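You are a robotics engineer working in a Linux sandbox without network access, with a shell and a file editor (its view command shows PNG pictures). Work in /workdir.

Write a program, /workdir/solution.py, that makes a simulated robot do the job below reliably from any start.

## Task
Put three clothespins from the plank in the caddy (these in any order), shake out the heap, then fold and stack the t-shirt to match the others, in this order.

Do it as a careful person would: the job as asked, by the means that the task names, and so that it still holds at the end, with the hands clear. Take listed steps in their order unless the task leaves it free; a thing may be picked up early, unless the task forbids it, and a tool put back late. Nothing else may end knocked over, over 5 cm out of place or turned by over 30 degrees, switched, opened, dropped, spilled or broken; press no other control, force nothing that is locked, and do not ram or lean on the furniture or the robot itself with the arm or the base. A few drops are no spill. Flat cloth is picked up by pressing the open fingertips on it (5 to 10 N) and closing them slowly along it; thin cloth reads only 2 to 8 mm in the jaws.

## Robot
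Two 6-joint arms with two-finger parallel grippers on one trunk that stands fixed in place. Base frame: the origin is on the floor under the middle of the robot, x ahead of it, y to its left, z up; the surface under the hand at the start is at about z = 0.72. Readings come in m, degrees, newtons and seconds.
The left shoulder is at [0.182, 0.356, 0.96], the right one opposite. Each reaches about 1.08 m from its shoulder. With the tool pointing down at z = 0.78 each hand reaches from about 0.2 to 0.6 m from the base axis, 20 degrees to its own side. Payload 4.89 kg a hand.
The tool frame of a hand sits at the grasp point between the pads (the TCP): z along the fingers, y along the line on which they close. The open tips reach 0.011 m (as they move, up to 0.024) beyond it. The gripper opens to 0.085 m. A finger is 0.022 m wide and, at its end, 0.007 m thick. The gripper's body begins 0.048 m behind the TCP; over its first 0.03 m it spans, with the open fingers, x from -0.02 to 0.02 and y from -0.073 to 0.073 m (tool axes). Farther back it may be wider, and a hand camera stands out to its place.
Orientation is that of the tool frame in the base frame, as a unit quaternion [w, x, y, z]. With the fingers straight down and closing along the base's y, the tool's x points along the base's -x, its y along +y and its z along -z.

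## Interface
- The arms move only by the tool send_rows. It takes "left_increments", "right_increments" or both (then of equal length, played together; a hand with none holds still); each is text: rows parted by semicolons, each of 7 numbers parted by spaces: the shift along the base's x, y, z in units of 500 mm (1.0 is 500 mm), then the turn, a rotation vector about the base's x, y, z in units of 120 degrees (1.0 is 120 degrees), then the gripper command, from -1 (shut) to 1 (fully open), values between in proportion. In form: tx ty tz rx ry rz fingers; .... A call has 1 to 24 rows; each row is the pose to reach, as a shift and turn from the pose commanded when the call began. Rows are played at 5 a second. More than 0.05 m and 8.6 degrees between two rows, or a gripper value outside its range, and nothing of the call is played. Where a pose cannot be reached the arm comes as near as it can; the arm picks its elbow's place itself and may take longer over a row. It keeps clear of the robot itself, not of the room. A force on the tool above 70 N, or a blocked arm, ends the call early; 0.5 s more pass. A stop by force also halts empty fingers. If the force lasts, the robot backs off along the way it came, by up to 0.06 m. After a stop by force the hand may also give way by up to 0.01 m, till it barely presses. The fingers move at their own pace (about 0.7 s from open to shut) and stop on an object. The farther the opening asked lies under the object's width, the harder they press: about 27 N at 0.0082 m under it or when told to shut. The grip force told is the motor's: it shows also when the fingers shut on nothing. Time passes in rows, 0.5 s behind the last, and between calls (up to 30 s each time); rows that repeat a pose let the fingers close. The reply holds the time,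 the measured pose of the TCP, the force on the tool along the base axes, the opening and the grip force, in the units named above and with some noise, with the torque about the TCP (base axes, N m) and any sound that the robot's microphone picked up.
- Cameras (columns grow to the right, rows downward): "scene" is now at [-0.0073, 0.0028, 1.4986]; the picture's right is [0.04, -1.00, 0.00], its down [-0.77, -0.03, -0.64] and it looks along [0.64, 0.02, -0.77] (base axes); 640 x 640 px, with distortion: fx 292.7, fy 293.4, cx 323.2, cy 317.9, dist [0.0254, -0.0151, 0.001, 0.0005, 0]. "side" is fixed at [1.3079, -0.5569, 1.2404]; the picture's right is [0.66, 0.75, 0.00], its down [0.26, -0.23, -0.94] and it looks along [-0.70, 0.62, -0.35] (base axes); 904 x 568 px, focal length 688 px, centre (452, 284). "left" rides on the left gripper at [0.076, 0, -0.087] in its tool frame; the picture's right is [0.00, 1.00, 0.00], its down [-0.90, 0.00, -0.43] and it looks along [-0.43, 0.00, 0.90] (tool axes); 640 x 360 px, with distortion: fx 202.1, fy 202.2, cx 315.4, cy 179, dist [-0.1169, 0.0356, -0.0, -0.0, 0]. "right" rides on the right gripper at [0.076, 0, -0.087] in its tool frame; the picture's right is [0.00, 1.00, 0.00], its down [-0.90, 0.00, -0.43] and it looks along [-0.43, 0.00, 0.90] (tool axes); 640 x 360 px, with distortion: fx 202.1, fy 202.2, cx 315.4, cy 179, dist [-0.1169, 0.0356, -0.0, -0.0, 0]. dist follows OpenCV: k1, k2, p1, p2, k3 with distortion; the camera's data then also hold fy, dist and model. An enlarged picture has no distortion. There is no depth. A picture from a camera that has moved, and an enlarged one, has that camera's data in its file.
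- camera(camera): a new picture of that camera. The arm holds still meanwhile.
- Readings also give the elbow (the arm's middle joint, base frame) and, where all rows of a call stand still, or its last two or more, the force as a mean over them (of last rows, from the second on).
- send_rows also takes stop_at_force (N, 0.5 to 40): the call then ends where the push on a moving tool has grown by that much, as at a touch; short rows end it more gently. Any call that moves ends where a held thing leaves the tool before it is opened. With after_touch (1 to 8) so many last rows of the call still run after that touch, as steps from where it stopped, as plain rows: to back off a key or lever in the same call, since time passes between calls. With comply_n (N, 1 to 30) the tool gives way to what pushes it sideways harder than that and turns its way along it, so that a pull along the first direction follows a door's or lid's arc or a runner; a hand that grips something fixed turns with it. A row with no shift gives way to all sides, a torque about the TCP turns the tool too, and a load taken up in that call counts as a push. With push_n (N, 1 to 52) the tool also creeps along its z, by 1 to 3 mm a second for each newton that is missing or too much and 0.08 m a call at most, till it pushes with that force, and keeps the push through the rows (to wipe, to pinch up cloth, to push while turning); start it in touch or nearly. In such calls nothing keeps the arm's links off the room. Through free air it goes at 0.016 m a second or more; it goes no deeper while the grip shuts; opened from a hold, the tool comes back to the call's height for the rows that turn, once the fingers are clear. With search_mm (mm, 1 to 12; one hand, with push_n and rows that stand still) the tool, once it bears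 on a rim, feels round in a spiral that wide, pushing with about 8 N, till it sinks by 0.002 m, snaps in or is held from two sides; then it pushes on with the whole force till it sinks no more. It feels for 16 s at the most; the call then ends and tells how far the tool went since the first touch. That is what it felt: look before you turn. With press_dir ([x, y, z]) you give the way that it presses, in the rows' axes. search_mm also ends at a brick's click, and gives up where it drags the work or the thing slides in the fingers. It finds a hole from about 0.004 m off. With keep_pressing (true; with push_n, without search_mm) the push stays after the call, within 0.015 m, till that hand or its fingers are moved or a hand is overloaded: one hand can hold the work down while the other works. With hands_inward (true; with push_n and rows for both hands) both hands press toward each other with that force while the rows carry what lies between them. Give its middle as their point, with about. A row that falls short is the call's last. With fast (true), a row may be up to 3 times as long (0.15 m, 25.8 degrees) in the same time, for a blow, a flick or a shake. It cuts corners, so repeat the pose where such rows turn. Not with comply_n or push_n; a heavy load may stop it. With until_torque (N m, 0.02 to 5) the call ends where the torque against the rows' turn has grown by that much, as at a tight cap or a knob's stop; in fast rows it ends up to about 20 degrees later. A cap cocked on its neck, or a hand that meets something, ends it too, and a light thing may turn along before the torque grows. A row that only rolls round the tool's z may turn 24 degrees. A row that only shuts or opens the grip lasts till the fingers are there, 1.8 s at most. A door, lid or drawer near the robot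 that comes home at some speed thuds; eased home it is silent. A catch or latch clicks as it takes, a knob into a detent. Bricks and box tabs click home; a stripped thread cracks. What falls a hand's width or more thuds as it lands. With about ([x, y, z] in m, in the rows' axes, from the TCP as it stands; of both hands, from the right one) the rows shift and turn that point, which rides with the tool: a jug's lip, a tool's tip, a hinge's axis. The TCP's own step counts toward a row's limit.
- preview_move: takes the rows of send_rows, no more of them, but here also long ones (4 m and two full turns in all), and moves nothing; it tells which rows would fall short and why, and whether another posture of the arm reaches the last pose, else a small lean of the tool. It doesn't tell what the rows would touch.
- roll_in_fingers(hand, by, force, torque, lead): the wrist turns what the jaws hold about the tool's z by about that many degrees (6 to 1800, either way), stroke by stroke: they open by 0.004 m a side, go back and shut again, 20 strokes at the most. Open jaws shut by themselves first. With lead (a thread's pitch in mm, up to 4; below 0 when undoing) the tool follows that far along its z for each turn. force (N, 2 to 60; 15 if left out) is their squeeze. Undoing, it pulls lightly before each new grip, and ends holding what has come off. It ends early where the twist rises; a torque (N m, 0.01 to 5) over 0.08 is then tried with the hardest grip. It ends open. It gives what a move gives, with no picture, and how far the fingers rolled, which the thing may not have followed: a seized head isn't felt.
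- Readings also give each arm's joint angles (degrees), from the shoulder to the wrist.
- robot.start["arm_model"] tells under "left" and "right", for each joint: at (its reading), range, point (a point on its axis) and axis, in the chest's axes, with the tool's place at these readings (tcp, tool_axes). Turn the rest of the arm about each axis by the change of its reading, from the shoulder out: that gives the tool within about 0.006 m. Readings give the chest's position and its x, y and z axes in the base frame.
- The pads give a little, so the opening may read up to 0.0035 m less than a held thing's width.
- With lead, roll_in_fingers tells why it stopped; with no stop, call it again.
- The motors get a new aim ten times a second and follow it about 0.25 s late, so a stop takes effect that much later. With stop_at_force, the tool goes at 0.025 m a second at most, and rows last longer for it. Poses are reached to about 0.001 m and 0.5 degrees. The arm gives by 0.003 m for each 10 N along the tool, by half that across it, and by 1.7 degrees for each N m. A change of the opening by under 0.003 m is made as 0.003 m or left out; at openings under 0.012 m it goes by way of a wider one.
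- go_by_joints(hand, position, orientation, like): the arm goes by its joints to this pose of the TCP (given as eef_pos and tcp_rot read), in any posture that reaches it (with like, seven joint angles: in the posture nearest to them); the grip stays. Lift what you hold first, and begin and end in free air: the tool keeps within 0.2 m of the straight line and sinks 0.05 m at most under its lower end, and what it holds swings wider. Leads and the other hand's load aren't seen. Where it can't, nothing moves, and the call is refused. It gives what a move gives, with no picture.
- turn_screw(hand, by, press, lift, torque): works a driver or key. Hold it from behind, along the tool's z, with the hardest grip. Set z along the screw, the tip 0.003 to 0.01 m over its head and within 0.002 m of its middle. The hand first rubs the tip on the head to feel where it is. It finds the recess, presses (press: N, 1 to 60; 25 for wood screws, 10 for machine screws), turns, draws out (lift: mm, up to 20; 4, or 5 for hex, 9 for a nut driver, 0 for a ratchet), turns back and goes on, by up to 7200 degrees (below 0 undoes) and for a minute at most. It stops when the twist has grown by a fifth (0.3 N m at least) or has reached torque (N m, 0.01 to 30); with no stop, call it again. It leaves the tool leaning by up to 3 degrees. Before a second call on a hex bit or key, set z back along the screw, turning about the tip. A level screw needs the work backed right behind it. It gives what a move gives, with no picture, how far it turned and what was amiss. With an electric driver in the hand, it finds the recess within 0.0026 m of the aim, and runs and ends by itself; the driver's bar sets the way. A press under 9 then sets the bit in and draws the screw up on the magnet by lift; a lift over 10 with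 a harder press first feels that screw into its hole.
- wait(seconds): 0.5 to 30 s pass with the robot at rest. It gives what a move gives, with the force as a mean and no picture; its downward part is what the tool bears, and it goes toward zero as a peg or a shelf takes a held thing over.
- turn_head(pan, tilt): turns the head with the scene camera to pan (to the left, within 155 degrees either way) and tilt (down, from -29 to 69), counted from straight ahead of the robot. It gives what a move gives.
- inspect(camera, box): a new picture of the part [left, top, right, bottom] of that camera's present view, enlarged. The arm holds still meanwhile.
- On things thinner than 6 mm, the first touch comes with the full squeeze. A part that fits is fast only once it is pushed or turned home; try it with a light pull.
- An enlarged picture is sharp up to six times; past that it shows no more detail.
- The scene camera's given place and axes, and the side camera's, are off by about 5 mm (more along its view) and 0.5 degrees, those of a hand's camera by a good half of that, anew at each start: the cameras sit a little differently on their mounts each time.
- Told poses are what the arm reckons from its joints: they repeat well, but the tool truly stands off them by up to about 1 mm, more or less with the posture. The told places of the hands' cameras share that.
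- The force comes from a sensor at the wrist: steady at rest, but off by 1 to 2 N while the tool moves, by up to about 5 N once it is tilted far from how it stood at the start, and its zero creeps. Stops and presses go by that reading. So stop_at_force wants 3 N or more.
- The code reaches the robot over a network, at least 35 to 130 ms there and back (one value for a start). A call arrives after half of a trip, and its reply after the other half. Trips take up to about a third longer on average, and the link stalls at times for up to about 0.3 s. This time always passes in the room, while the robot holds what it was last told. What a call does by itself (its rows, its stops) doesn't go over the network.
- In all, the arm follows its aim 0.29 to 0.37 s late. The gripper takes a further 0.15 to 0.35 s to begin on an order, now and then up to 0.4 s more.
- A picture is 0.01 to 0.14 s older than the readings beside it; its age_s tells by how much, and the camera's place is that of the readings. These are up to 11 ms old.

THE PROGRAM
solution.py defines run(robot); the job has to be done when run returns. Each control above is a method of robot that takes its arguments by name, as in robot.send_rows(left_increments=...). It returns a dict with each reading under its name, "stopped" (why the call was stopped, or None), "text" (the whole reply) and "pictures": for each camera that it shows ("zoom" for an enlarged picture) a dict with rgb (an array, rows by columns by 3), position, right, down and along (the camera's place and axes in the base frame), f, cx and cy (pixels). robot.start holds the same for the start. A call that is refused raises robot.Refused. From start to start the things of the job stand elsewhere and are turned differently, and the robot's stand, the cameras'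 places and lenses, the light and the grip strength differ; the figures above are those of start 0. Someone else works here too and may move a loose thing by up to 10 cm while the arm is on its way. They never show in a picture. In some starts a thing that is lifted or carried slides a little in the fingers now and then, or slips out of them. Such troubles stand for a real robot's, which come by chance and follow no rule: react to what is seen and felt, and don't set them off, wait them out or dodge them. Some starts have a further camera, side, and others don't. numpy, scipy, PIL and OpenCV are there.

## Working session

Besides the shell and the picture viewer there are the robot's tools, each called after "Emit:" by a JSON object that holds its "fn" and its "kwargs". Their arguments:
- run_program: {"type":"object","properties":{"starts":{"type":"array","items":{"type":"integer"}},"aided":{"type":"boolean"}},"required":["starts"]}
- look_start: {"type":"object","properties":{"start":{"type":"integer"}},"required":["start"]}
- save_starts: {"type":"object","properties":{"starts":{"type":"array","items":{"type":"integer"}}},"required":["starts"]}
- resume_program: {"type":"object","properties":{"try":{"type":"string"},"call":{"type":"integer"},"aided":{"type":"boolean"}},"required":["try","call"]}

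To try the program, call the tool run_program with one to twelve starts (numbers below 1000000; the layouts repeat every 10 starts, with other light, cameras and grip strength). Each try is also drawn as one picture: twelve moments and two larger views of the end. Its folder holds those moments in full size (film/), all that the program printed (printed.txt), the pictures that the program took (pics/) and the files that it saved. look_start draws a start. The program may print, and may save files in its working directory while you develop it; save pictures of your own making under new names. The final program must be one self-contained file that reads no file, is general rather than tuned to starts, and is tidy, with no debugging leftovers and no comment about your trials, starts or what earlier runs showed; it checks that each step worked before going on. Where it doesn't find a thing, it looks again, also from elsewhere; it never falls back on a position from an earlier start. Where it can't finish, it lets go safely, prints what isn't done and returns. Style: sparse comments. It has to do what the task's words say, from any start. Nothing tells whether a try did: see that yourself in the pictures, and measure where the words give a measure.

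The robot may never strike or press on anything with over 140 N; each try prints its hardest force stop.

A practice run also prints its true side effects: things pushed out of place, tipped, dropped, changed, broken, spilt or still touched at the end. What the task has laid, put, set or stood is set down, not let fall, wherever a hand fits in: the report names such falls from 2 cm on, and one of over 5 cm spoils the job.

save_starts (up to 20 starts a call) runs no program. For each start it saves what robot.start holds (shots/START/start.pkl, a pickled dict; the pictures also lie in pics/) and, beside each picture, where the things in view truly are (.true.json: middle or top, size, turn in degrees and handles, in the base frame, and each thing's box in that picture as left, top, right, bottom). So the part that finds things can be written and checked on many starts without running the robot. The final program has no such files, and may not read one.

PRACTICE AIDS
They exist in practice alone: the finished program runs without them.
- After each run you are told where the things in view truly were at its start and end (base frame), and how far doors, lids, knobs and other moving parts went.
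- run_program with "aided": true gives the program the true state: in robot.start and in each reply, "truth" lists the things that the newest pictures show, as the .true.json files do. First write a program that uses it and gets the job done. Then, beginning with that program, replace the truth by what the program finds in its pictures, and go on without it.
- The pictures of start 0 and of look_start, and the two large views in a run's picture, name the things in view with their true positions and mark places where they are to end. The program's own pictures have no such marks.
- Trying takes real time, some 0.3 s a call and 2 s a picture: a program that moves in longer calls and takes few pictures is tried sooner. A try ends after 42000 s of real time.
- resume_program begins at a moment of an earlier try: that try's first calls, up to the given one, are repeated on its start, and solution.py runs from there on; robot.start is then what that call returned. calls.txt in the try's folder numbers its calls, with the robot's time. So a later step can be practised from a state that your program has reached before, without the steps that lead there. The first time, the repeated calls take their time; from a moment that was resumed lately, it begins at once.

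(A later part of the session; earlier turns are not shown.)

```bash
cd /workdir && wc -l src/*.py && cat src/f_pile.py
```

```text
  268 src/a_rig.py
  238 src/b_see.py
  115 src/c_scene.py
  251 src/d_pins.py
  198 src/e_line.py
  157 src/f_pile.py
  287 src/g_shirt.py
    6 src/layouts.py
   71 src/x_debug.py
   49 src/z_dbg.py
   16 src/z_pile.py
   34 src/z_run.py
   21 src/z_test1.py
 1711 total
# Strokes in the pile's frame: the point touched, the way, how far that is off square to the edge, and whether it is on top.
EDGES = [(ahead, side * 0.139, -90 * side) for ahead in (-0.12, -0.06, 0, 0.07, 0.14) for side in (1, -1)] \
    + [(ahead, aside, way) for ahead, way in ((-0.16, 0), (0.178, 180)) for aside in (-0.11, -0.05, 0, 0.05, 0.11)]
PUSHES = np.array([(ahead, aside, way + skew, skew, 0) for ahead, aside, way in EDGES for skew in (-20, 0, 20)], float)
DRAGS = np.stack(combinations((-0.08, 0, 0.1), (-0.07, 0, 0.07), np.arange(0, 360, 30), 0, 1), -1)
RUN_UP = 0.045


def stray(box, aim):
    """About how far the pile's corners are from where they should be."""
    return np.hypot(norm(box.centre - aim.centre), 0.25 * np.radians(wrap(box.yaw - aim.yaw)))


def slide(pile, contact, way, step, share):
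    """The pile after a point of it is moved by a step; share is how freely it turns."""
    point = pile.at(*contact)
    arm = point - pile.centre
    yaw = pile.yaw + np.degrees(share * step * dot(left_of(arm), way) / (0.03 + dot(arm, arm)))
    return Box(point + step * way - Box(0, yaw).at(*contact), yaw, pile.length, pile.width)


class Pile:
    """Slides the pile to where both hands reach it, and home again."""

    def __init__(self, rig, scene):
        self.rig, self.scene, self.hand = rig, scene, scene.inner
        self.home, self.drawn, self.loaded = scene.pile, False, False
        self.work = self.work_place()

    def overhang(self, xy):
        """How far xy lies outside of the pile's board, the plank and the gap between them."""
        board, plank = self.scene.board, self.scene.plank
        gap = Box(0.35 * board.centre + 0.65 * plank.centre, plank.yaw, 0.3, 0.1)
        return np.min([thing.distance(xy) for thing in (board, plank, gap)], 0)

    def lap(self, pile):
        """How far the pile still reaches onto its board; once off it, it would catch on the board's edge."""
        board = self.scene.board
        sides = [side for box in (pile, board) for side in (box.length * box.along, box.width * box.across)]
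        return np.min([sum(np.abs(dot(side, way)) for side in sides) / 2 - np.abs(dot(pile.centre - board.centre, way))
                       for way in map(unit, sides)], 0)

    def effort(self, pile):
        """How hard it is to lay the shirt on the pile there, mainly from its easier side."""
        pairs = sorted(both_ways(CREASES), key=lambda pair: drape_cost(pile, pair))[:2]
        easier, harder = sorted(effort_of(self.scene, drape(pile, pair))[0] for pair in pairs)
        return easier + 0.15 * min(harder, 250)

    def work_place(self):
        """A near place at which both hands reach the pile, and where its board or the plank still bears it."""
        scene, home = self.scene, self.home
        x, y, turn = combinations(np.arange(-0.4, 0.4, 0.02), np.arange(0, 0.5, 0.02), np.arange(-90, 91, 5))
        piles = Box(home.centre + np.stack([x, scene.side * y], -1), home.yaw + turn, home.length, home.width)
        cost = 100 * np.hypot(x, y) + 100 * y + 0.5 * np.abs(turn) + 600 * over(self.overhang(piles.centre) + 0.01)
        cost += 1000 * over(scene.table.distance(piles.rim()).max(0) + 0.005) + 2000 * over(0.045 - self.lap(piles))
        rough = cost + 1000 * np.min([drape_cost(piles, pair) for pair in both_ways(CREASES)], 0)
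        places = [(cost[i], Box(piles.centre[i], piles.yaw[i], home.length, home.width)) for i in varied(rough, piles, 30, 0.045, 12)]
        return min(places, key=lambda place: place[0] + self.effort(place[1]))[1]

    def play(self, start, strokes, step):
        """The piles and the costs after each step of every stroke from every start."""
        scene, (*contact, ways, skew, on_top) = self.scene, strokes.T
        pile = start = Box(start.centre[:, None], start.yaw[:, None], start.length, start.width)
        way = toward(start.yaw + ways)

        def finger_cost(xy):
            span, outward = reach(self.hand, xy), np.maximum(dot(way, unit(xy - AXIS[self.hand])), 2 * on_top - 1)
            return (over(span - 0.99 - 0.06 * np.minimum(outward, 0.2)) + over(0.29 - span) + over(0.135 - scene.bench.distance(xy))
                    + over(0.05 - scene.caddy.distance(xy)) + on_top * over(scene.board.distance(xy) + 0.03))

        cost = finger_cost(start.at(*contact) - RUN_UP * (1 - on_top)[:, None] * way)
        for _ in range(7):
            pile = slide(pile, contact, way, step, np.where(on_top, 0.7, 1.25))
            slipping = (1 - on_top) * over(np.abs(skew + start.yaw - pile.yaw) - 35) / 300
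            tipping = np.where(on_top, over(scene.board.distance(pile.centre) + 0.02), 0.2 * over(self.overhang(pile.centre) - 0.01))
            tipping += 0.5 * over(0.035 - self.lap(pile))
            bumping = over(scene.table.distance(pile.centre) + 0.15) + 0.3 * over(0.1 - pile.distance(scene.caddy.centre))
            beyond = over(reach(self.hand, pile.centre) - max(reach(self.hand, self.home.centre), 0.75)) \
                + over(scene.bench.distance(self.home.centre) - scene.bench.distance(pile.centre))
            cost = np.maximum(cost, finger_cost(pile.at(*contact)) + slipping + tipping + bumping + 0.3 * beyond)
            yield pile.centre, pile.yaw, 3 * cost + 0.004 + 0.02 * on_top

    def best_stroke(self, aim, strokes):
        """The first stroke and its length in the series that comes nearest the aim; None if none helps."""
        pile = self.scene.pile
        piles, spent, firsts = Box(pile.centre[None], np.array([pile.yaw]), pile.length, pile.width), np.zeros(1), None
        least, best = stray(pile, aim), None
        step = np.clip(least / 7, 0.004, 0.02)
        for _ in range(int(np.clip(least / 0.07, 2, 5))):
            centres, yaws, costs = (np.array(part) for part in zip(*self.play(piles, strokes, step)))
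            piles = Box(centres.reshape(-1, 2), yaws.ravel())
            spent = (spent[:, None] + costs).ravel() + 0.08 * stray(piles, aim)
            total = spent + stray(piles, aim)
            order = np.argsort(total)[:30000]
            cells = np.round(at_height(piles.centre[order], piles.yaw[order] / 230) / (1.5 * step)) @ (1, 1e3, 1e6)
            kept = order[np.sort(np.unique(cells, return_index=True)[1])[:100]]
            count, parent, stroke = np.unravel_index(kept, yaws.shape)
            firsts = np.stack([stroke, count + 1], -1) if firsts is None else firsts[parent]
            piles, spent = Box(piles.centre[kept], piles.yaw[kept], pile.length, pile.width), spent[kept]
            if total[kept[0]] < least:
                least, best = total[kept[0]], (strokes[firsts[0, 0]], step * firsts[0, 1])
        return best

    def drag(self, xy, way, length):
        """Slides the pile by pressing on its top; tells whether it did."""
        rig, hand = self.rig, self.hand
        rig.move(*rig.travel(hand, to(xy, PILE_Z + 0.02, heading(xy - AXIS[hand]), (0, 0), 0)))
        if not rig.move({hand: to(z=PILE_Z - 0.03), 'pace': 0.008}, touch=4):
            return False
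        rig.move({hand: to(), 'rows': 4}, {hand: to(xy + length * toward(way)), 'pace': 0.014}, press=9)
        return True

    def push(self, xy, way, length):
        """Slides the pile by its edge, with the fingers leaning away from what lies on top; tells whether it did."""
        rig, scene, hand = self.rig, self.scene, self.hand
        path = xy + np.linspace(-RUN_UP, length - 0.01, int(length / 0.015) + 4)[:, None] * toward(way)
        room = np.minimum(scene.plank.distance(path), scene.board.distance(path))
        height = np.maximum.accumulate(np.interp(room, (0.03, 0.05), (PLANK_Z, TABLE_Z))) + 0.007
        yaws, tilt = natural_yaw(hand, way + np.array([0, 180]), path[0]), 8 * self.loaded * toward(way)
        cost = np.max([scene.clash(hand, within_reach(hand, to(path[i], height[i], yaws, tilt, 0)), pile=0) for i in (0, -1)], 0)
        if cost.min() > 60:
            return False
        rig.move(*rig.travel(hand, to(path[0], PILE_Z + 0.06, yaws[cost.argmin()], tilt, 0), PILE_Z + 0.09))
        if rig.move({hand: to(z=height[0]), 'pace': 0.01}, touch=4):
            return False
        jammed = rig.move(*({hand: to(point, level)} for point, level in zip(path[1:], height[1:])), touch=11)
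        rig.move({hand: to(rig.pose[hand][:2] - 0.025 * toward(way), PLANK_Z + 0.012), 'pace': FINE}, {hand: to(z=PILE_Z + 0.09), 'pace': LAY})
        return not jammed

    def slide_to(self, aim, there):
        """Stroke by stroke, with a look after each, until there(pile, strokes so far)."""
        scene, strokes = self.scene, PUSHES if self.loaded else np.vstack([PUSHES, DRAGS])
        for count in itertools.count():
            pile = scene.see_pile(z=STACKED_Z) if self.loaded else scene.see_pile()
            best = count < 16 and not there(pile, count) and self.best_stroke(aim, strokes)
            if not best:
                return pile
            (*contact, way, _, on_top), length = best
            xy, way = pile.at(*contact), pile.yaw + way
            if self.drag(xy, way, length) if on_top else self.push(xy, way, length):
                scene.pile = slide(pile, contact, toward(way), length, 1)
            else:
                strokes = strokes[norm(strokes[:, :2] - contact) > 0.01]

    def draw_out(self):
        def there(pile, count):
            return stray(pile, self.work) < 0.05 and self.lap(pile) > 0.025 and self.effort(pile) < self.effort(self.work) + 15 + 3 * count

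        if self.effort(self.slide_to(self.work, there)) > 180:
            raise Trouble('the pile does not come within reach of both hands')
        self.drawn = True

    def push_home(self):
        self.drawn = False
        pile = self.slide_to(self.home, lambda pile, count: stray(pile, self.home) < 0.012 + 0.001 * count)
        if norm(pile.centre - self.home.centre) > 0.04 or abs(wrap(pile.yaw - self.home.yaw)) > 15:
            raise Trouble('the pile is not back in its place')
```

```bash
cd /workdir && cat src/a_rig.py
```

```text
"""Clothespins into the caddy; then the t-shirt is shaken out, folded and put on its pile."""
import itertools

import cv2
import numpy as np
from scipy.spatial.transform import Rotation

HANDS = ('left', 'right')
SIDE = {'left': 1, 'right': -1}
OTHER = {'left': 'right', 'right': 'left'}
AXIS = {hand: np.array([0.06, 0.42 * SIDE[hand]]) for hand in HANDS}
MAST = np.array([-0.04, 0.0])
SHOULDER_Z, TABLE_Z = 0.96, 0.72
TIP, OPEN = 0.024, 0.085
UP = np.array([0.0, 0.0, 1.0])
DOWN = Rotation.from_matrix(np.diag([-1.0, 1.0, -1.0]))
TRAVEL, CARRY, LAY, FINE = 0.125, 0.085, 0.05, 0.025


class Trouble(Exception):
    """A step did not work."""


def norm(v):
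    return np.linalg.norm(v, axis=-1)


def dot(a, b):
    return (a * b).sum(-1)


def over(value):
    return np.maximum(value, 0)


def unit(v):
    return v / np.maximum(norm(v), 1e-9)[..., None]


def heading(v):
    return np.degrees(np.arctan2(v[..., 1], v[..., 0]))


def toward(degrees):
    return np.stack([np.cos(np.radians(degrees)), np.sin(np.radians(degrees))], -1)


def sine(degrees):
    return np.sin(np.radians(degrees))


def left_of(v):
    return np.stack([-v[..., 1], v[..., 0]], -1)


def wrap(degrees, period=360):
    return (degrees + period / 2) % period - period / 2


def at_height(xy, z):
    return np.concatenate([xy, np.broadcast_to(z, xy.shape[:-1])[..., None]], -1)


def combinations(*values):
    return [a.ravel().astype(float) for a in np.meshgrid(*values, indexing='ij')]


def to(xy=(None, None), z=None, yaw=None, tilt=(None, None), gap=None):
    """Poses of the shut fingertips; tilt is the way they point, in degrees. What is left out stays."""
    xy, tilt = np.array(xy, float), np.array(tilt, float)
    parts = xy[..., 0], xy[..., 1], z, yaw, tilt[..., 0], tilt[..., 1], gap
    return np.stack(np.broadcast_arrays(*(np.array(part, float) for part in parts)), -1)


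def finger_axis(tilt):
    angle = np.radians(norm(tilt))[..., None]
    return np.concatenate([unit(tilt) * np.sin(angle), -np.cos(angle)], -1)


def rotation(pose):
    lean = Rotation.from_rotvec([pose[5], -pose[4], 0], degrees=True)
    return lean * Rotation.from_euler('z', pose[3], degrees=True) * DOWN


def tcp(pose):
    return pose[:3] - TIP * finger_axis(pose[4:6])


def reach(hand, xy):
    return norm(xy - AXIS[hand])


def natural_yaw(hand, yaw, xy):
    """The same yaw, counted the way that the wrist turns to it."""
    radial = heading(xy - AXIS[hand]) + 9 * SIDE[hand]
    return radial + wrap(yaw - radial)


def arm_plane(hand, xy):
    aside = np.degrees(np.arcsin(0.134 / np.maximum(reach(hand, xy), 0.135)))
    return toward(heading(xy - AXIS[hand]) + SIDE[hand] * aside)


def wrist_of(hand, tip, tilt):
    """The last two joints, the arm's plane, and the span from shoulder to wrist, which may be 0.13 to 0.817 m."""
    axis = finger_axis(tilt)
    flange = tip - (0.242 + TIP) * axis
    ahead = arm_plane(hand, flange[..., :2])
    wrist = flange - 0.1 * unit(np.cross(axis, at_height(left_of(ahead), 0)))
    out = dot(wrist[..., :2] - AXIS[hand], ahead)
    return flange, wrist, ahead, np.hypot(out, wrist[..., 2] - SHOULDER_Z) * np.sign(out + 0.05)


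def strain(hand, tip, tilt):
    span = wrist_of(hand, tip, tilt)[3]
    return 1500 * over(span - 0.79) + 20000 * over(span - 0.811) + 6000 * over(0.17 - span)


def within_reach(hand, poses, step=1.0):
    """Tilts each pose outward or inward as far as the arm needs to get there."""
    extra = np.arange(-45.0, 140, step)
    tilts = poses[:, None, 4:6] + extra[:, None] * arm_plane(hand, poses[:, None, :2])
    best = (np.abs(extra) + strain(hand, poses[:, None, :3], tilts)).argmin(1)
    poses = poses.copy()
    poses[:, 4:6] = tilts[np.arange(len(poses)), best]
    return poses


def skeleton(hand, poses):
    """Balls (x, y, z, radius) that cover the arm down to the fingers, and the last joint's angle."""
    tip, axis = poses[..., :3], finger_axis(poses[..., 4:6])
    flange, wrist, ahead, span = wrist_of(hand, tip, poses[..., 4:6])
    level = at_height(toward(poses[..., 3]), 0)
    front = level - (dot(level, axis) / (1 - axis[..., 2]))[..., None] * (axis - UP)
    side = np.cross(front, axis)
    shoulder = at_height(AXIS[hand], SHOULDER_Z) + 0 * tip
    span = np.clip(span, 0.1, 0.816)
    rise = np.arcsin(np.clip((wrist[..., 2] - SHOULDER_Z) / span, -1, 1)) + np.arccos((0.027 + span ** 2) / (0.85 * span))
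    elbow = shoulder + 0.425 * at_height(ahead * np.cos(rise)[..., None], np.sin(rise))
    offset = -0.134 * SIDE[hand] * at_height(left_of(ahead), 0)
    palm, camera = tip - 0.085 * axis, tip - 0.111 * axis - 0.076 * front
    links = [(shoulder - 0.2 * UP, shoulder, 0.08, 3), (shoulder + offset, elbow + offset, 0.065, 6), (elbow, wrist - offset, 0.055, 6),
             (wrist - offset / 2, wrist, 0.05, 2), (flange, tip - 0.125 * axis, 0.045, 4),
             (palm - 0.045 * side, palm + 0.045 * side, 0.022, 4), (camera, camera, 0.028, 1)]
    balls = [at_height(a + share * (b - a), radius) for a, b, radius, count in links for share in np.linspace(0, 1, count)]
    last = unit(flange - wrist)
    twist = np.degrees(np.arctan2(dot(np.cross(front, last), axis), dot(last, front)))
    wanted = poses[..., 3] - heading(ahead)
    return np.stack(balls, -2), wanted + wrap(twist - wanted)


def apart(a, b):
    """Least gap between two sets of balls."""
    return (norm(a[..., :, None, :3] - b[..., None, :, :3]) - a[..., :, None, 3] - b[..., None, :, 3]).min((-1, -2))


class Rig:
    """Both arms, moved along straight legs between poses."""

    def __init__(self, robot):
        self.robot, self.read = robot, robot.start
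        self.sent = {hand: self.measured(hand) for hand in HANDS}
        self.pose = {hand: pose.copy() for hand, pose in self.sent.items()}
        self.unsure = set()

    def measured(self, hand):
        w, x, y, z = self.read[hand + '_tcp_rot']
        turn = Rotation.from_quat([x, y, z, w])
        axis = turn.apply(UP)
        tip = np.array(self.read[hand + '_eef_pos']) + TIP * axis
        tilt = unit(axis[:2]) * np.degrees(np.arccos(np.clip(-axis[2], -1, 1)))
        yaw = (Rotation.from_rotvec([tilt[1], -tilt[0], 0], degrees=True).inv() * turn * DOWN).as_rotvec(degrees=True)[2]
        gap = 0 if self.read[hand + '_gripper_force'] > 1.5 else self.gap(hand)
        return to(tip[:2], tip[2], natural_yaw(hand, yaw, tip[:2]), tilt, gap)

    def gap(self, hand):
        return self.read[hand + '_finger_gap']

    def force(self, hand):
        return np.array(self.read[hand + '_force'], float)

    def holds(self, hand):
        return self.pose[hand][6] == 0 and self.gap(hand) > 0.0012

    def picture(self, camera, box=None):
        if box:
            return self.robot.inspect(camera=camera, box=box)['pictures']['zoom']
        return self.robot.camera(camera=camera)['pictures'][camera]

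    def rows(self, legs, scale):
        """Each leg gives poses by hand, and may give its 'pace' (m a row) or its least number of 'rows'."""
        now, last, rows = dict(self.pose), dict(self.sent), []
        for leg in legs:
            aim = {h: np.where(np.isnan(leg[h]), now[h], leg[h]) if h in leg else now[h] for h in HANDS}
            count = leg.get('rows', 1)
            for h in HANDS:
                change = aim[h] - now[h]
                count = max(count, norm(change[:3]) / leg.get('pace', TRAVEL), (abs(change[3]) + norm(change[4:6])) / 22)
            share = np.linspace(0, 1, int(np.ceil(count - 1e-6)) + 1)[1:, None]
            path = {h: within_reach(h, now[h] + share * (aim[h] - now[h])) if h in leg
                    else np.tile(last[h], (len(share), 1)) for h in HANDS}
            for i in range(len(share)):
                size = max(max((rotation(path[h][i]) * rotation(last[h]).inv()).magnitude() / 0.135,
                               norm(tcp(path[h][i]) - tcp(last[h])) / 0.046) for h in HANDS)
                parts = max(int(np.ceil(size / scale)), 1)
                for part in range(1, parts + 1):
                    between = {h: last[h] + part / parts * (path[h][i] - last[h]) for h in HANDS}
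                    rows.append({h: np.append(between[h][:6], aim[h][6]) for h in HANDS})
                last = rows[-1]
            now = aim
        return rows, now

    def move(self, *legs, touch=None, press=None):
        """Plays the legs, pressing with a force or until a touch (N); tells whether it touched."""
        hands = [h for h in HANDS if any(h in leg for leg in legs)]
        options = {'stop_at_force': touch} if touch else {'push_n': press} if press else {'fast': True}
        rows, self.pose = self.rows(legs, 3 if 'fast' in options else 1)
        planned = dict(self.sent)
        for first in range(0, len(rows), 24):
            batch = rows[first:first + 24]
            start = planned if press else self.sent
            text = {h + '_increments': '; '.join(self.row_text(start[h], row[h]) for row in batch) for h in hands}
            try:
                self.read = self.robot.send_rows(**text, **options)
            except self.robot.Refused as refusal:
                self.pose = {h: pose.copy() for h, pose in self.sent.items()}
                raise Trouble(str(refusal))
            planned, stopped = batch[-1], self.read['stopped']
            for h in hands:
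                self.keep_track(h, planned[h], bool(stopped or press))
            if stopped:
                if touch and 'left the tool' not in stopped:
                    return True
                raise Trouble(stopped)
        return False

    def keep_track(self, hand, aim, astray):
        """Rows count from the pose last commanded, which after a stop or a press has to be read off."""
        found = self.measured(hand)
        found[3], found[6] = aim[3] + wrap(found[3] - aim[3]), aim[6]
        free = hand in self.unsure and norm(self.force(hand)) < 3
        self.sent[hand] = found if astray or free or norm(found[:3] - aim[:3]) > 0.02 else aim
        if astray:
            self.pose[hand] = found.copy()
            self.unsure.add(hand)
        elif free:
            self.unsure.discard(hand)

    @staticmethod
    def row_text(start, pose):
        turn = (rotation(pose) * rotation(start).inv()).as_rotvec(degrees=True)
        values = [*(tcp(pose) - tcp(start)) / 0.5, *turn / 120, np.clip(2 * pose[6] / OPEN - 1, -1, 1)]
        return ' '.join('%.5f' % value for value in values)

    def nearest_yaw(self, hand, yaw, xy, period=180):
        """Of the yaws that are alike, the one that is quickest to turn to and that the wrist allows at xy."""
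        options = wrap(yaw, period) + np.arange(-360, 361, period)
        twist = np.abs(options - heading(arm_plane(hand, xy)))
        return options[(np.abs(options - self.pose[hand][3]) + 20 * over(twist - 115)).argmin()]

    def travel(self, hand, pose, clear=TABLE_Z + 0.12):
        """Legs that go up, across and down to a pose."""
        now, high = self.pose[hand], pose.copy()
        high[2] = max(pose[2], clear)
        legs = [{hand: to(z=clear), 'pace': LAY}] if now[2] < clear - 0.01 else []
        return legs + [{hand: high}] + ([{hand: pose, 'pace': LAY}] if pose[2] < clear else [])
```

```bash
cd /workdir && cat src/g_shirt.py
```

```text
class Shirt:
    """Shakes the heap out, folds the hem half under, and then the sides as it lays the shirt on the pile."""

    def __init__(self, rig, scene, pile):
        self.rig, self.scene, self.pile, self.hands = rig, scene, pile, Hands(rig, scene)
        self.grid = Grid(scene.table, 0.003, 0.01)
        self.spot = self.middle

    @property
    def limit(self):
        """The y at which the free part of the table begins."""
        scene = self.scene
        return scene.side * max((scene.side * thing.rim()[:, 1]).max() for thing in (scene.caddy, scene.plank, scene.pile))

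    @property
    def middle(self):
        return np.array([self.scene.near + 0.4, (self.scene.end + self.limit) / 2])

    def see(self, pictures, z=TABLE_Z + 0.006):
        return Cloth(self.grid, pictures, z, self.scene.pile.distance(self.grid.xy) > 0.04)

    def overview(self, *before):
        """Both hands look down on the shirt, each from its own side."""
        poses = {}
        for hand, xy in tips_of(Box(self.spot, 90, 0.38)).items():
            xy = AXIS[hand] + unit(xy - AXIS[hand]) * np.clip(reach(hand, xy), 0.35, 0.86)
            poses[hand] = to(xy, TABLE_Z + 0.42, -90 * SIDE[hand], (0, 0), OPEN)
        self.rig.move(*before, poses)
        cloth = self.see([self.rig.picture(hand) for hand in HANDS])
        self.spot = cloth.points.mean(0)
        return cloth

    def take_tip(self, hand, view, score, jaw=0.046, thickest=0.009, z=TABLE_Z + 0.006):
        """Pinches the tip of the cloth that scores highest, with a new look after a miss."""
        for attempt in range(3):
            cloth = self.see([self.scene.look(hand, *view)], z)
            scores = score(cloth.points) - 5 * over(self.scene.table.distance(cloth.points) + 0.02)
            if self.hands.pinch_tip(hand, *cloth.tip(scores), jaw, 45) and (attempt or self.rig.gap(hand) < thickest):
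                return cloth
            self.rig.move(*self.hands.withdraw([hand], jaw))
        raise Trouble('the fingers get no hold of the cloth')

    def hang_up(self):
        """The outer hand lifts the heap by a corner, shakes it and trails it; the inner one takes the lowest tip."""
        rig, scene, hand = self.rig, self.scene, self.scene.outer
        scene.clear([scene.inner])
        self.take_tip(hand, (self.spot, 0.42), lambda xy: norm(xy - xy.mean(0)) - 3 * over(reach(hand, xy) - 0.93),
                      0.06, OPEN, TABLE_Z + 0.015)
        top = np.array([scene.near + 0.14, scene.side * min(scene.side * self.limit + 0.16, 0.04)])
        top[0] = max(top[0], AXIS[hand][0] + np.sqrt(over(0.5 ** 2 - (top[1] - AXIS[hand][1]) ** 2)))
        way = unit(np.array([scene.near + 0.66, scene.end - scene.side * 0.1]) - top)
        start, yaw = rig.pose[hand][:2], rig.nearest_yaw(hand, heading(top - AXIS[hand]), top)
        rig.move({hand: to(z=TABLE_Z + 0.06), 'pace': 0.03}, {hand: to(start + 0.3 * (top - start), 1.15), 'pace': CARRY},
                 {hand: to(top, 1.6, yaw, 45 * arm_plane(hand, top))}, *self.hands.shake([hand], 1.6))
        rig.move({hand: to(top + 0.1 * way, 1.49), 'pace': CARRY}, {hand: to(top + 0.35 * way, 1.31), 'pace': CARRY},
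                 {hand: to(top + 0.58 * way, 1.2, tilt=20 * way), 'pace': CARRY})
        tip = top + 0.1 * way
        self.take_tip(scene.inner, (tip, 0.25, rig.nearest_yaw(scene.inner, heading(way) + 90, tip)), lambda xy: -(xy @ way))

    def stretch_out(self, lifted, line, z, most):
        """Brings both hands up to a line, and shakes the shirt between them before and after pulling it taut."""
        rig, hands = self.rig, self.hands
        rig.move({lifted: to(z=TABLE_Z + 0.06), 'pace': 0.03},
                 {hand: to(xy, z, rig.nearest_yaw(hand, line.yaw, xy), (0, 0)) for hand, xy in tips_of(line).items()},
                 *hands.shake(HANDS, z))
        return hands.tauten(line, z, most)

    def span(self):
        return norm(self.rig.pose['left'][:3] - self.rig.pose['right'][:3])

    def open_diagonal(self):
        """Lays the shirt down between the two corners, and trades one for the corner that trails; tells if the print is up."""
        rig, scene, hands = self.rig, self.scene, self.hands
        line = Box(self.middle + [0.05, scene.side * 0.03], 90, min(self.span(), 0.66))
        line = self.stretch_out(scene.inner, line, 1.36, 0.76)
        low = hands.legs(stop(line, 1.24, -0.17), stop(Box(line.centre, 90, line.length - 0.02), TABLE_Z + 0.04, 0.37, 0.06))
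        low[-1][scene.inner][2] += 0.1
        rig.move(*hands.shake(HANDS, 1.36)[:-1], *low)
        rig.move(*hands.withdraw([scene.outer], 0.05))
        cloth = self.take_tip(scene.outer, (line.at(0, 0.08), 0.4, 0), lambda xy: xy @ toward(-12 * scene.side))
        return bool(cloth.chest)

    def shake_out(self):
        """Ends with the shirt laid flat from a hem corner in the inner hand and a sleeve in the outer one."""
        scene = self.scene
        self.hang_up()
        side = 1 if self.open_diagonal() else -1
        line = self.stretch_out(scene.outer, Box(self.middle, 90, self.span() - 0.04), 1.4, 0.68)
        pair, = [pair for pair in both_ways(FLANKS) if pair[HANDS.index(scene.inner), 0] > FOLD and body_side(pair) == side]
        plans = self.plans(line, pair, SHIRT, line.length, self.places(SHIRT), 10)
        if not self.lay([(cost, [stop(line, 1.4)], stops, frame) for cost, stops, frame in plans], SHIRT):
            raise Trouble('the arms have no room to lay the shirt down')

    def grip_cost(self, line):
        scene, cost = self.scene, awkward(line, 0.87)
        for xy in tips_of(line).values():
            cost = cost + 5 * over(scene.table.distance(xy) + 0.04) + 3 * over(0.05 - np.abs(scene.plank.distance(xy)))
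            cost = cost + 3 * over(0.1 - scene.pile.distance(xy)) + 3 * over(0.08 - scene.caddy.distance(xy))
        return cost

    def stack_cost(self, frame, pair, pile):
        line = held_line(frame, pair)
        return self.grip_cost(line) + drape_cost(pile, pair) + 0.001 * np.abs(line.yaw - held_line(pile, pair).yaw)

    def places(self, shape):
        """Frames in which the shape lies on the free table and can be taken for the next fold, and their costs."""
        scene = self.scene
        x, y, yaw = combinations(np.arange(-0.27, 0.28, 0.03), np.arange(-0.54, 0.55, 0.03), np.arange(0, 360, 7.5))
        frames = Box(scene.table.at(x, y), yaw)
        if shape is HALF:
            cost = np.min([self.stack_cost(frames, pair, self.pile.work) for pair in both_ways(CREASES)], 0)
        else:
            cost = np.min([self.grip_cost(held_line(frames, pair)) for pair in both_ways(WAIST)], 0)
        best = np.argsort(cost + over(scene.table.distance(frames.at(*shape.T[..., None])) + 0.015).mean(0))[:5000]
        cells = square_cells(0.5, 0.09).reshape(-1, 2)
        cells = np.vstack([shape, cells[inward(shape, cells) > 0]])
        frames = Box(frames.centre[best], yaw[best])
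        points = frames.at(*cells.T[..., None])
        each = over(scene.table.distance(points) + 0.015) + 0.01 * (scene.plank.distance(points) < 0.01)
        for thing in (scene.caddy, scene.pile, self.pile.work if shape is HALF else scene.board):
            each += 2 * over(0.06 - thing.distance(points))
        return frames, cost[best] + np.where(np.abs(cells[:, 1]) > 0.25, 0.4, 1) @ each

    @staticmethod
    def plans(start, pair, shape, span, places, count):
        """Different ways to lay the shape down from this hold: the cost, the stops and its frame."""
        frames, cost = places
        side, drop = body_side(pair), np.abs(line_through(*pair).local(shape)[:, 1]).max()
        lines = held_line(frames, pair)
        lines.length = span
        halfway = Box((start.centre + lines.at(0, 0.8 * side * drop)) / 2, (start.yaw + lines.yaw) / 2, span)
        cost = cost + awkward(lines, 0.94) + awkward(lines, 1.0, 0.8 * side * drop) + awkward(halfway, 0.97)
        cost += 0.0003 * np.abs(lines.yaw - start.yaw) + 0.2 * awkward(lines, 1.0, side * (drop + 0.06))
        for best in varied(cost, lines, count, 0.08, 16):
            line, backs = Box(lines.centre[best], lines.yaw[best], span), np.linspace(0.6 * drop, drop + 0.06, 14)
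            high, low = (side * backs[(awkward(line, limit, side * backs) - 0.5 * backs).argmin()] for limit in (0.89, 0.97))
            yield cost[best], [stop(line, TABLE_Z + drop + 0.13, high), stop(line, TABLE_Z + drop + 0.02, low),
                               stop(line, TABLE_Z + 0.76 * drop, 0.8 * side * drop, LAY),
                               stop(line, TABLE_Z + 0.025, 0, LAY, 15 * side)], Box(frames.centre[best], frames.yaw[best])

    def next_effort(self, frame, shape):
        """How hard it will be to take the shape up from there for its next fold."""
        efforts = [300]
        for pair in both_ways(CREASES if shape is HALF else WAIST):
            line = held_line(frame, pair)
            stops = drape(self.pile.work, pair) if shape is HALF else [stop(line, 1.2)]
            if self.grip_cost(line) < 0.45:
                efforts.append(effort_of(self.scene, lifting(line, stops[0]) + stops)[0])
        return min(efforts)

    def lay(self, plans, shape=None, jaw=None):
        """Takes the shirt up unless it is held, shakes it and lays it down by the best plan; False if the arms fit none."""
        rig, hands, best = self.rig, self.hands, (np.inf,)
        for cost, lift, stops, frame in sorted(plans, key=lambda plan: plan[0])[:14]:
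            if cost + 0.03 < best[0]:
                effort, style = effort_of(self.scene, lift + stops, None if jaw else {hand: hands.flip(hand) for hand in HANDS})
                if effort < 160:
                    cost += (effort + (0 if shape is None else self.next_effort(frame, shape))) / 1000
                    best = min(best, (cost, lift, stops, frame, style), key=lambda plan: plan[0])
        if best[0] == np.inf:
            return False
        _, lift, stops, frame, hands.style = best
        if jaw:
            hands.pinch_line(lift[0], jaw)
        rig.move(*hands.legs(*lift[1:], stops[0]), *hands.shake(HANDS, stops[0][4], 0.06))
        if not all(rig.holds(hand) for hand in HANDS):
            raise Trouble('the shirt has slipped')
        rig.move(*hands.legs(*stops, stops[-1]))
        rig.move(*hands.withdraw(HANDS))
        self.spot = frame.at(0.13 if shape is SHIRT else 0.02)
        return True

    def lay_anew(self, holds, shape, jaw):
        """Lays the shape out by the best of these (line, pair, span, cost) holds."""
        places, plans = self.places(shape), []
        for line, pair, span, extra in holds:
            if self.grip_cost(line) < 0.45:
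                plans += [(cost + extra + self.grip_cost(line), lifting(line, stops[0]), stops, frame)
                          for cost, stops, frame in self.plans(line, pair, shape, span, places, 8)]
        return self.lay(plans, shape, jaw)

    def spread(self, cloth, frame, shape):
        """Takes the open shirt by two corners and lays it out again, with the print up."""
        holds = []
        for pair in both_ways(SHOULDERS + (HEM + FLANKS if shape is SHIRT else [])):
            points = np.array([cloth.inset(frame.at(*point)) for point in pair])
            line, missed = line_through(*points), norm(frame.local(points) - pair).sum()
            span = np.clip(norm(pair[0] - pair[1]) - 0.01, line.length + 0.01, line.length + 0.06)
            holds.append((line, frame.local(points) * [1, 1 if cloth.chest else -1], span, missed))
        return self.lay_anew(holds, SHIRT, 0.046)

    def fold_across(self, cloth, frame):
        """Lifts the flat shirt by its waist, and lays it down with the hem half underneath."""
        low, high = cloth.ends(frame, 1, WAISTLINE)
        if min(-low, high) < 0.195 or max(-low, high) > 0.28:
            return False
        pairs = both_ways([((WAISTLINE, min(high, 0.245) - 0.02), (WAISTLINE, max(low, -0.245) + 0.02))])
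        return self.lay_anew([(held_line(frame, pair), pair, 0.465, 0) for pair in pairs], HALF, 0.06)

    def half_frame(self, cloth, frame):
        """The frame of the half-folded shirt, set by its fold; None unless that lies square and in its place."""
        folds = np.array([cloth.ends(frame, 0, aside)[1] for aside in (-0.13, 0, 0.13)])
        necks = np.array([cloth.ends(frame, 0, aside)[0] for aside in (-0.073, 0.073)])
        low, high = cloth.ends(frame, 1, 0.14)
        excess = folds.mean() - necks.mean() - np.ptp(HALF[:, 0])
        if np.ptp(folds) > 0.03 or not -0.016 < excess < 0.022 or min(-low, high) < 0.2:
            return None
        return Box(frame.at(folds.mean() - FOLD - excess / 2), frame.yaw - 0.6 * np.degrees((folds[2] - folds[0]) / 0.26))

    def stack(self, frame):
        """Lifts the shirt along one crease, and lays it on the pile with both sides underneath."""
        pile, plans = self.scene.pile, []
        for pair in both_ways(CREASES):
            stops = drape(pile, pair)
            plans.append((self.stack_cost(frame, pair, pile), lifting(held_line(frame, pair), stops[0]), stops, pile))
        return self.lay(plans, jaw=0.065)

    def lies_neatly(self):
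        """Whether nothing sticks out of the pile, and the lettering is square in its middle."""
        scene, pile = self.scene, self.scene.pile
        cloth = Cloth(Grid(pile, 0.003, 0.15), [scene.look(scene.inner, pile.centre, 0.44)], STACKED_Z)
        chest = cloth.chest or Box(pile.at(CHEST), pile.yaw)
        square = norm(chest.centre - pile.at(CHEST)) < 0.025 and abs(wrap(chest.yaw - pile.yaw, 180)) < 8
        return square and pile.distance(cloth.points).max() < 0.028

    def take_off(self):
        """Lifts the shirt off the pile again, to begin anew."""
        hand, xy = self.scene.inner, self.scene.pile.at(-0.06)
        if not any(self.hands.pinch({hand: to(xy, yaw=heading(xy - AXIS[hand]), tilt=(0, 0))}, 0.06) for _ in range(3)):
            raise Trouble('the shirt lies untidily on the pile')
        self.pile.loaded = False
        self.put_down()

    def put_down(self):
        """After a mishap: lays what still hangs in a hand on the free table, and lifts both hands clear."""
        rig, scene = self.rig, self.scene
        holders = [hand for hand in (scene.outer, scene.inner) if rig.holds(hand)][:1]
        free = [hand for hand in HANDS if hand not in holders]
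        rig.move(*self.hands.withdraw(free, OPEN))
        scene.clear(free)
        for hand in holders:
            xy = AXIS[hand] + unit(self.middle - AXIS[hand]) * min(reach(hand, self.middle), 0.88)
            rig.move({hand: to(z=1.55), 'pace': CARRY}, {hand: to(xy), 'pace': CARRY},
                     {hand: to(z=TABLE_Z + 0.1, tilt=(0, 0)), 'pace': 0.06})
            rig.move(*self.hands.withdraw([hand], OPEN))
        self.spot = self.middle if holders else self.spot

    def advance(self, first):
        """Looks at the shirt and does the step that its state calls for; tells whether it now lies on the pile."""
        cloth = self.overview()
        frame, shape, fit = cloth.pose()
        if fit > 0.68 and not first:
            half = cloth.chest and shape is HALF and self.half_frame(cloth, frame)
            if half and not self.pile.drawn:
                self.scene.clear([self.scene.outer])
                self.pile.draw_out()
                return False
            if half and self.stack(half):
                return True
            if cloth.chest and shape is SHIRT and fit > 0.76 and self.fold_across(cloth, frame):
                return False
            if self.spread(cloth, frame, shape):
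                return False
        self.shake_out()
        return False

    def fold(self):
        for step in range(14):
            try:
                if self.advance(step == 0):
                    return self.scene.clear([self.scene.outer])
            except Trouble:
                self.put_down()
        raise Trouble('the shirt does not come to lie as it should')

    def do(self):
        for again in range(3):
            if again:
                self.take_off()
            self.fold()
            self.pile.loaded = True
            self.pile.push_home()
            if self.lies_neatly():
                return
        raise Trouble('the shirt lies untidily on the pile')
```

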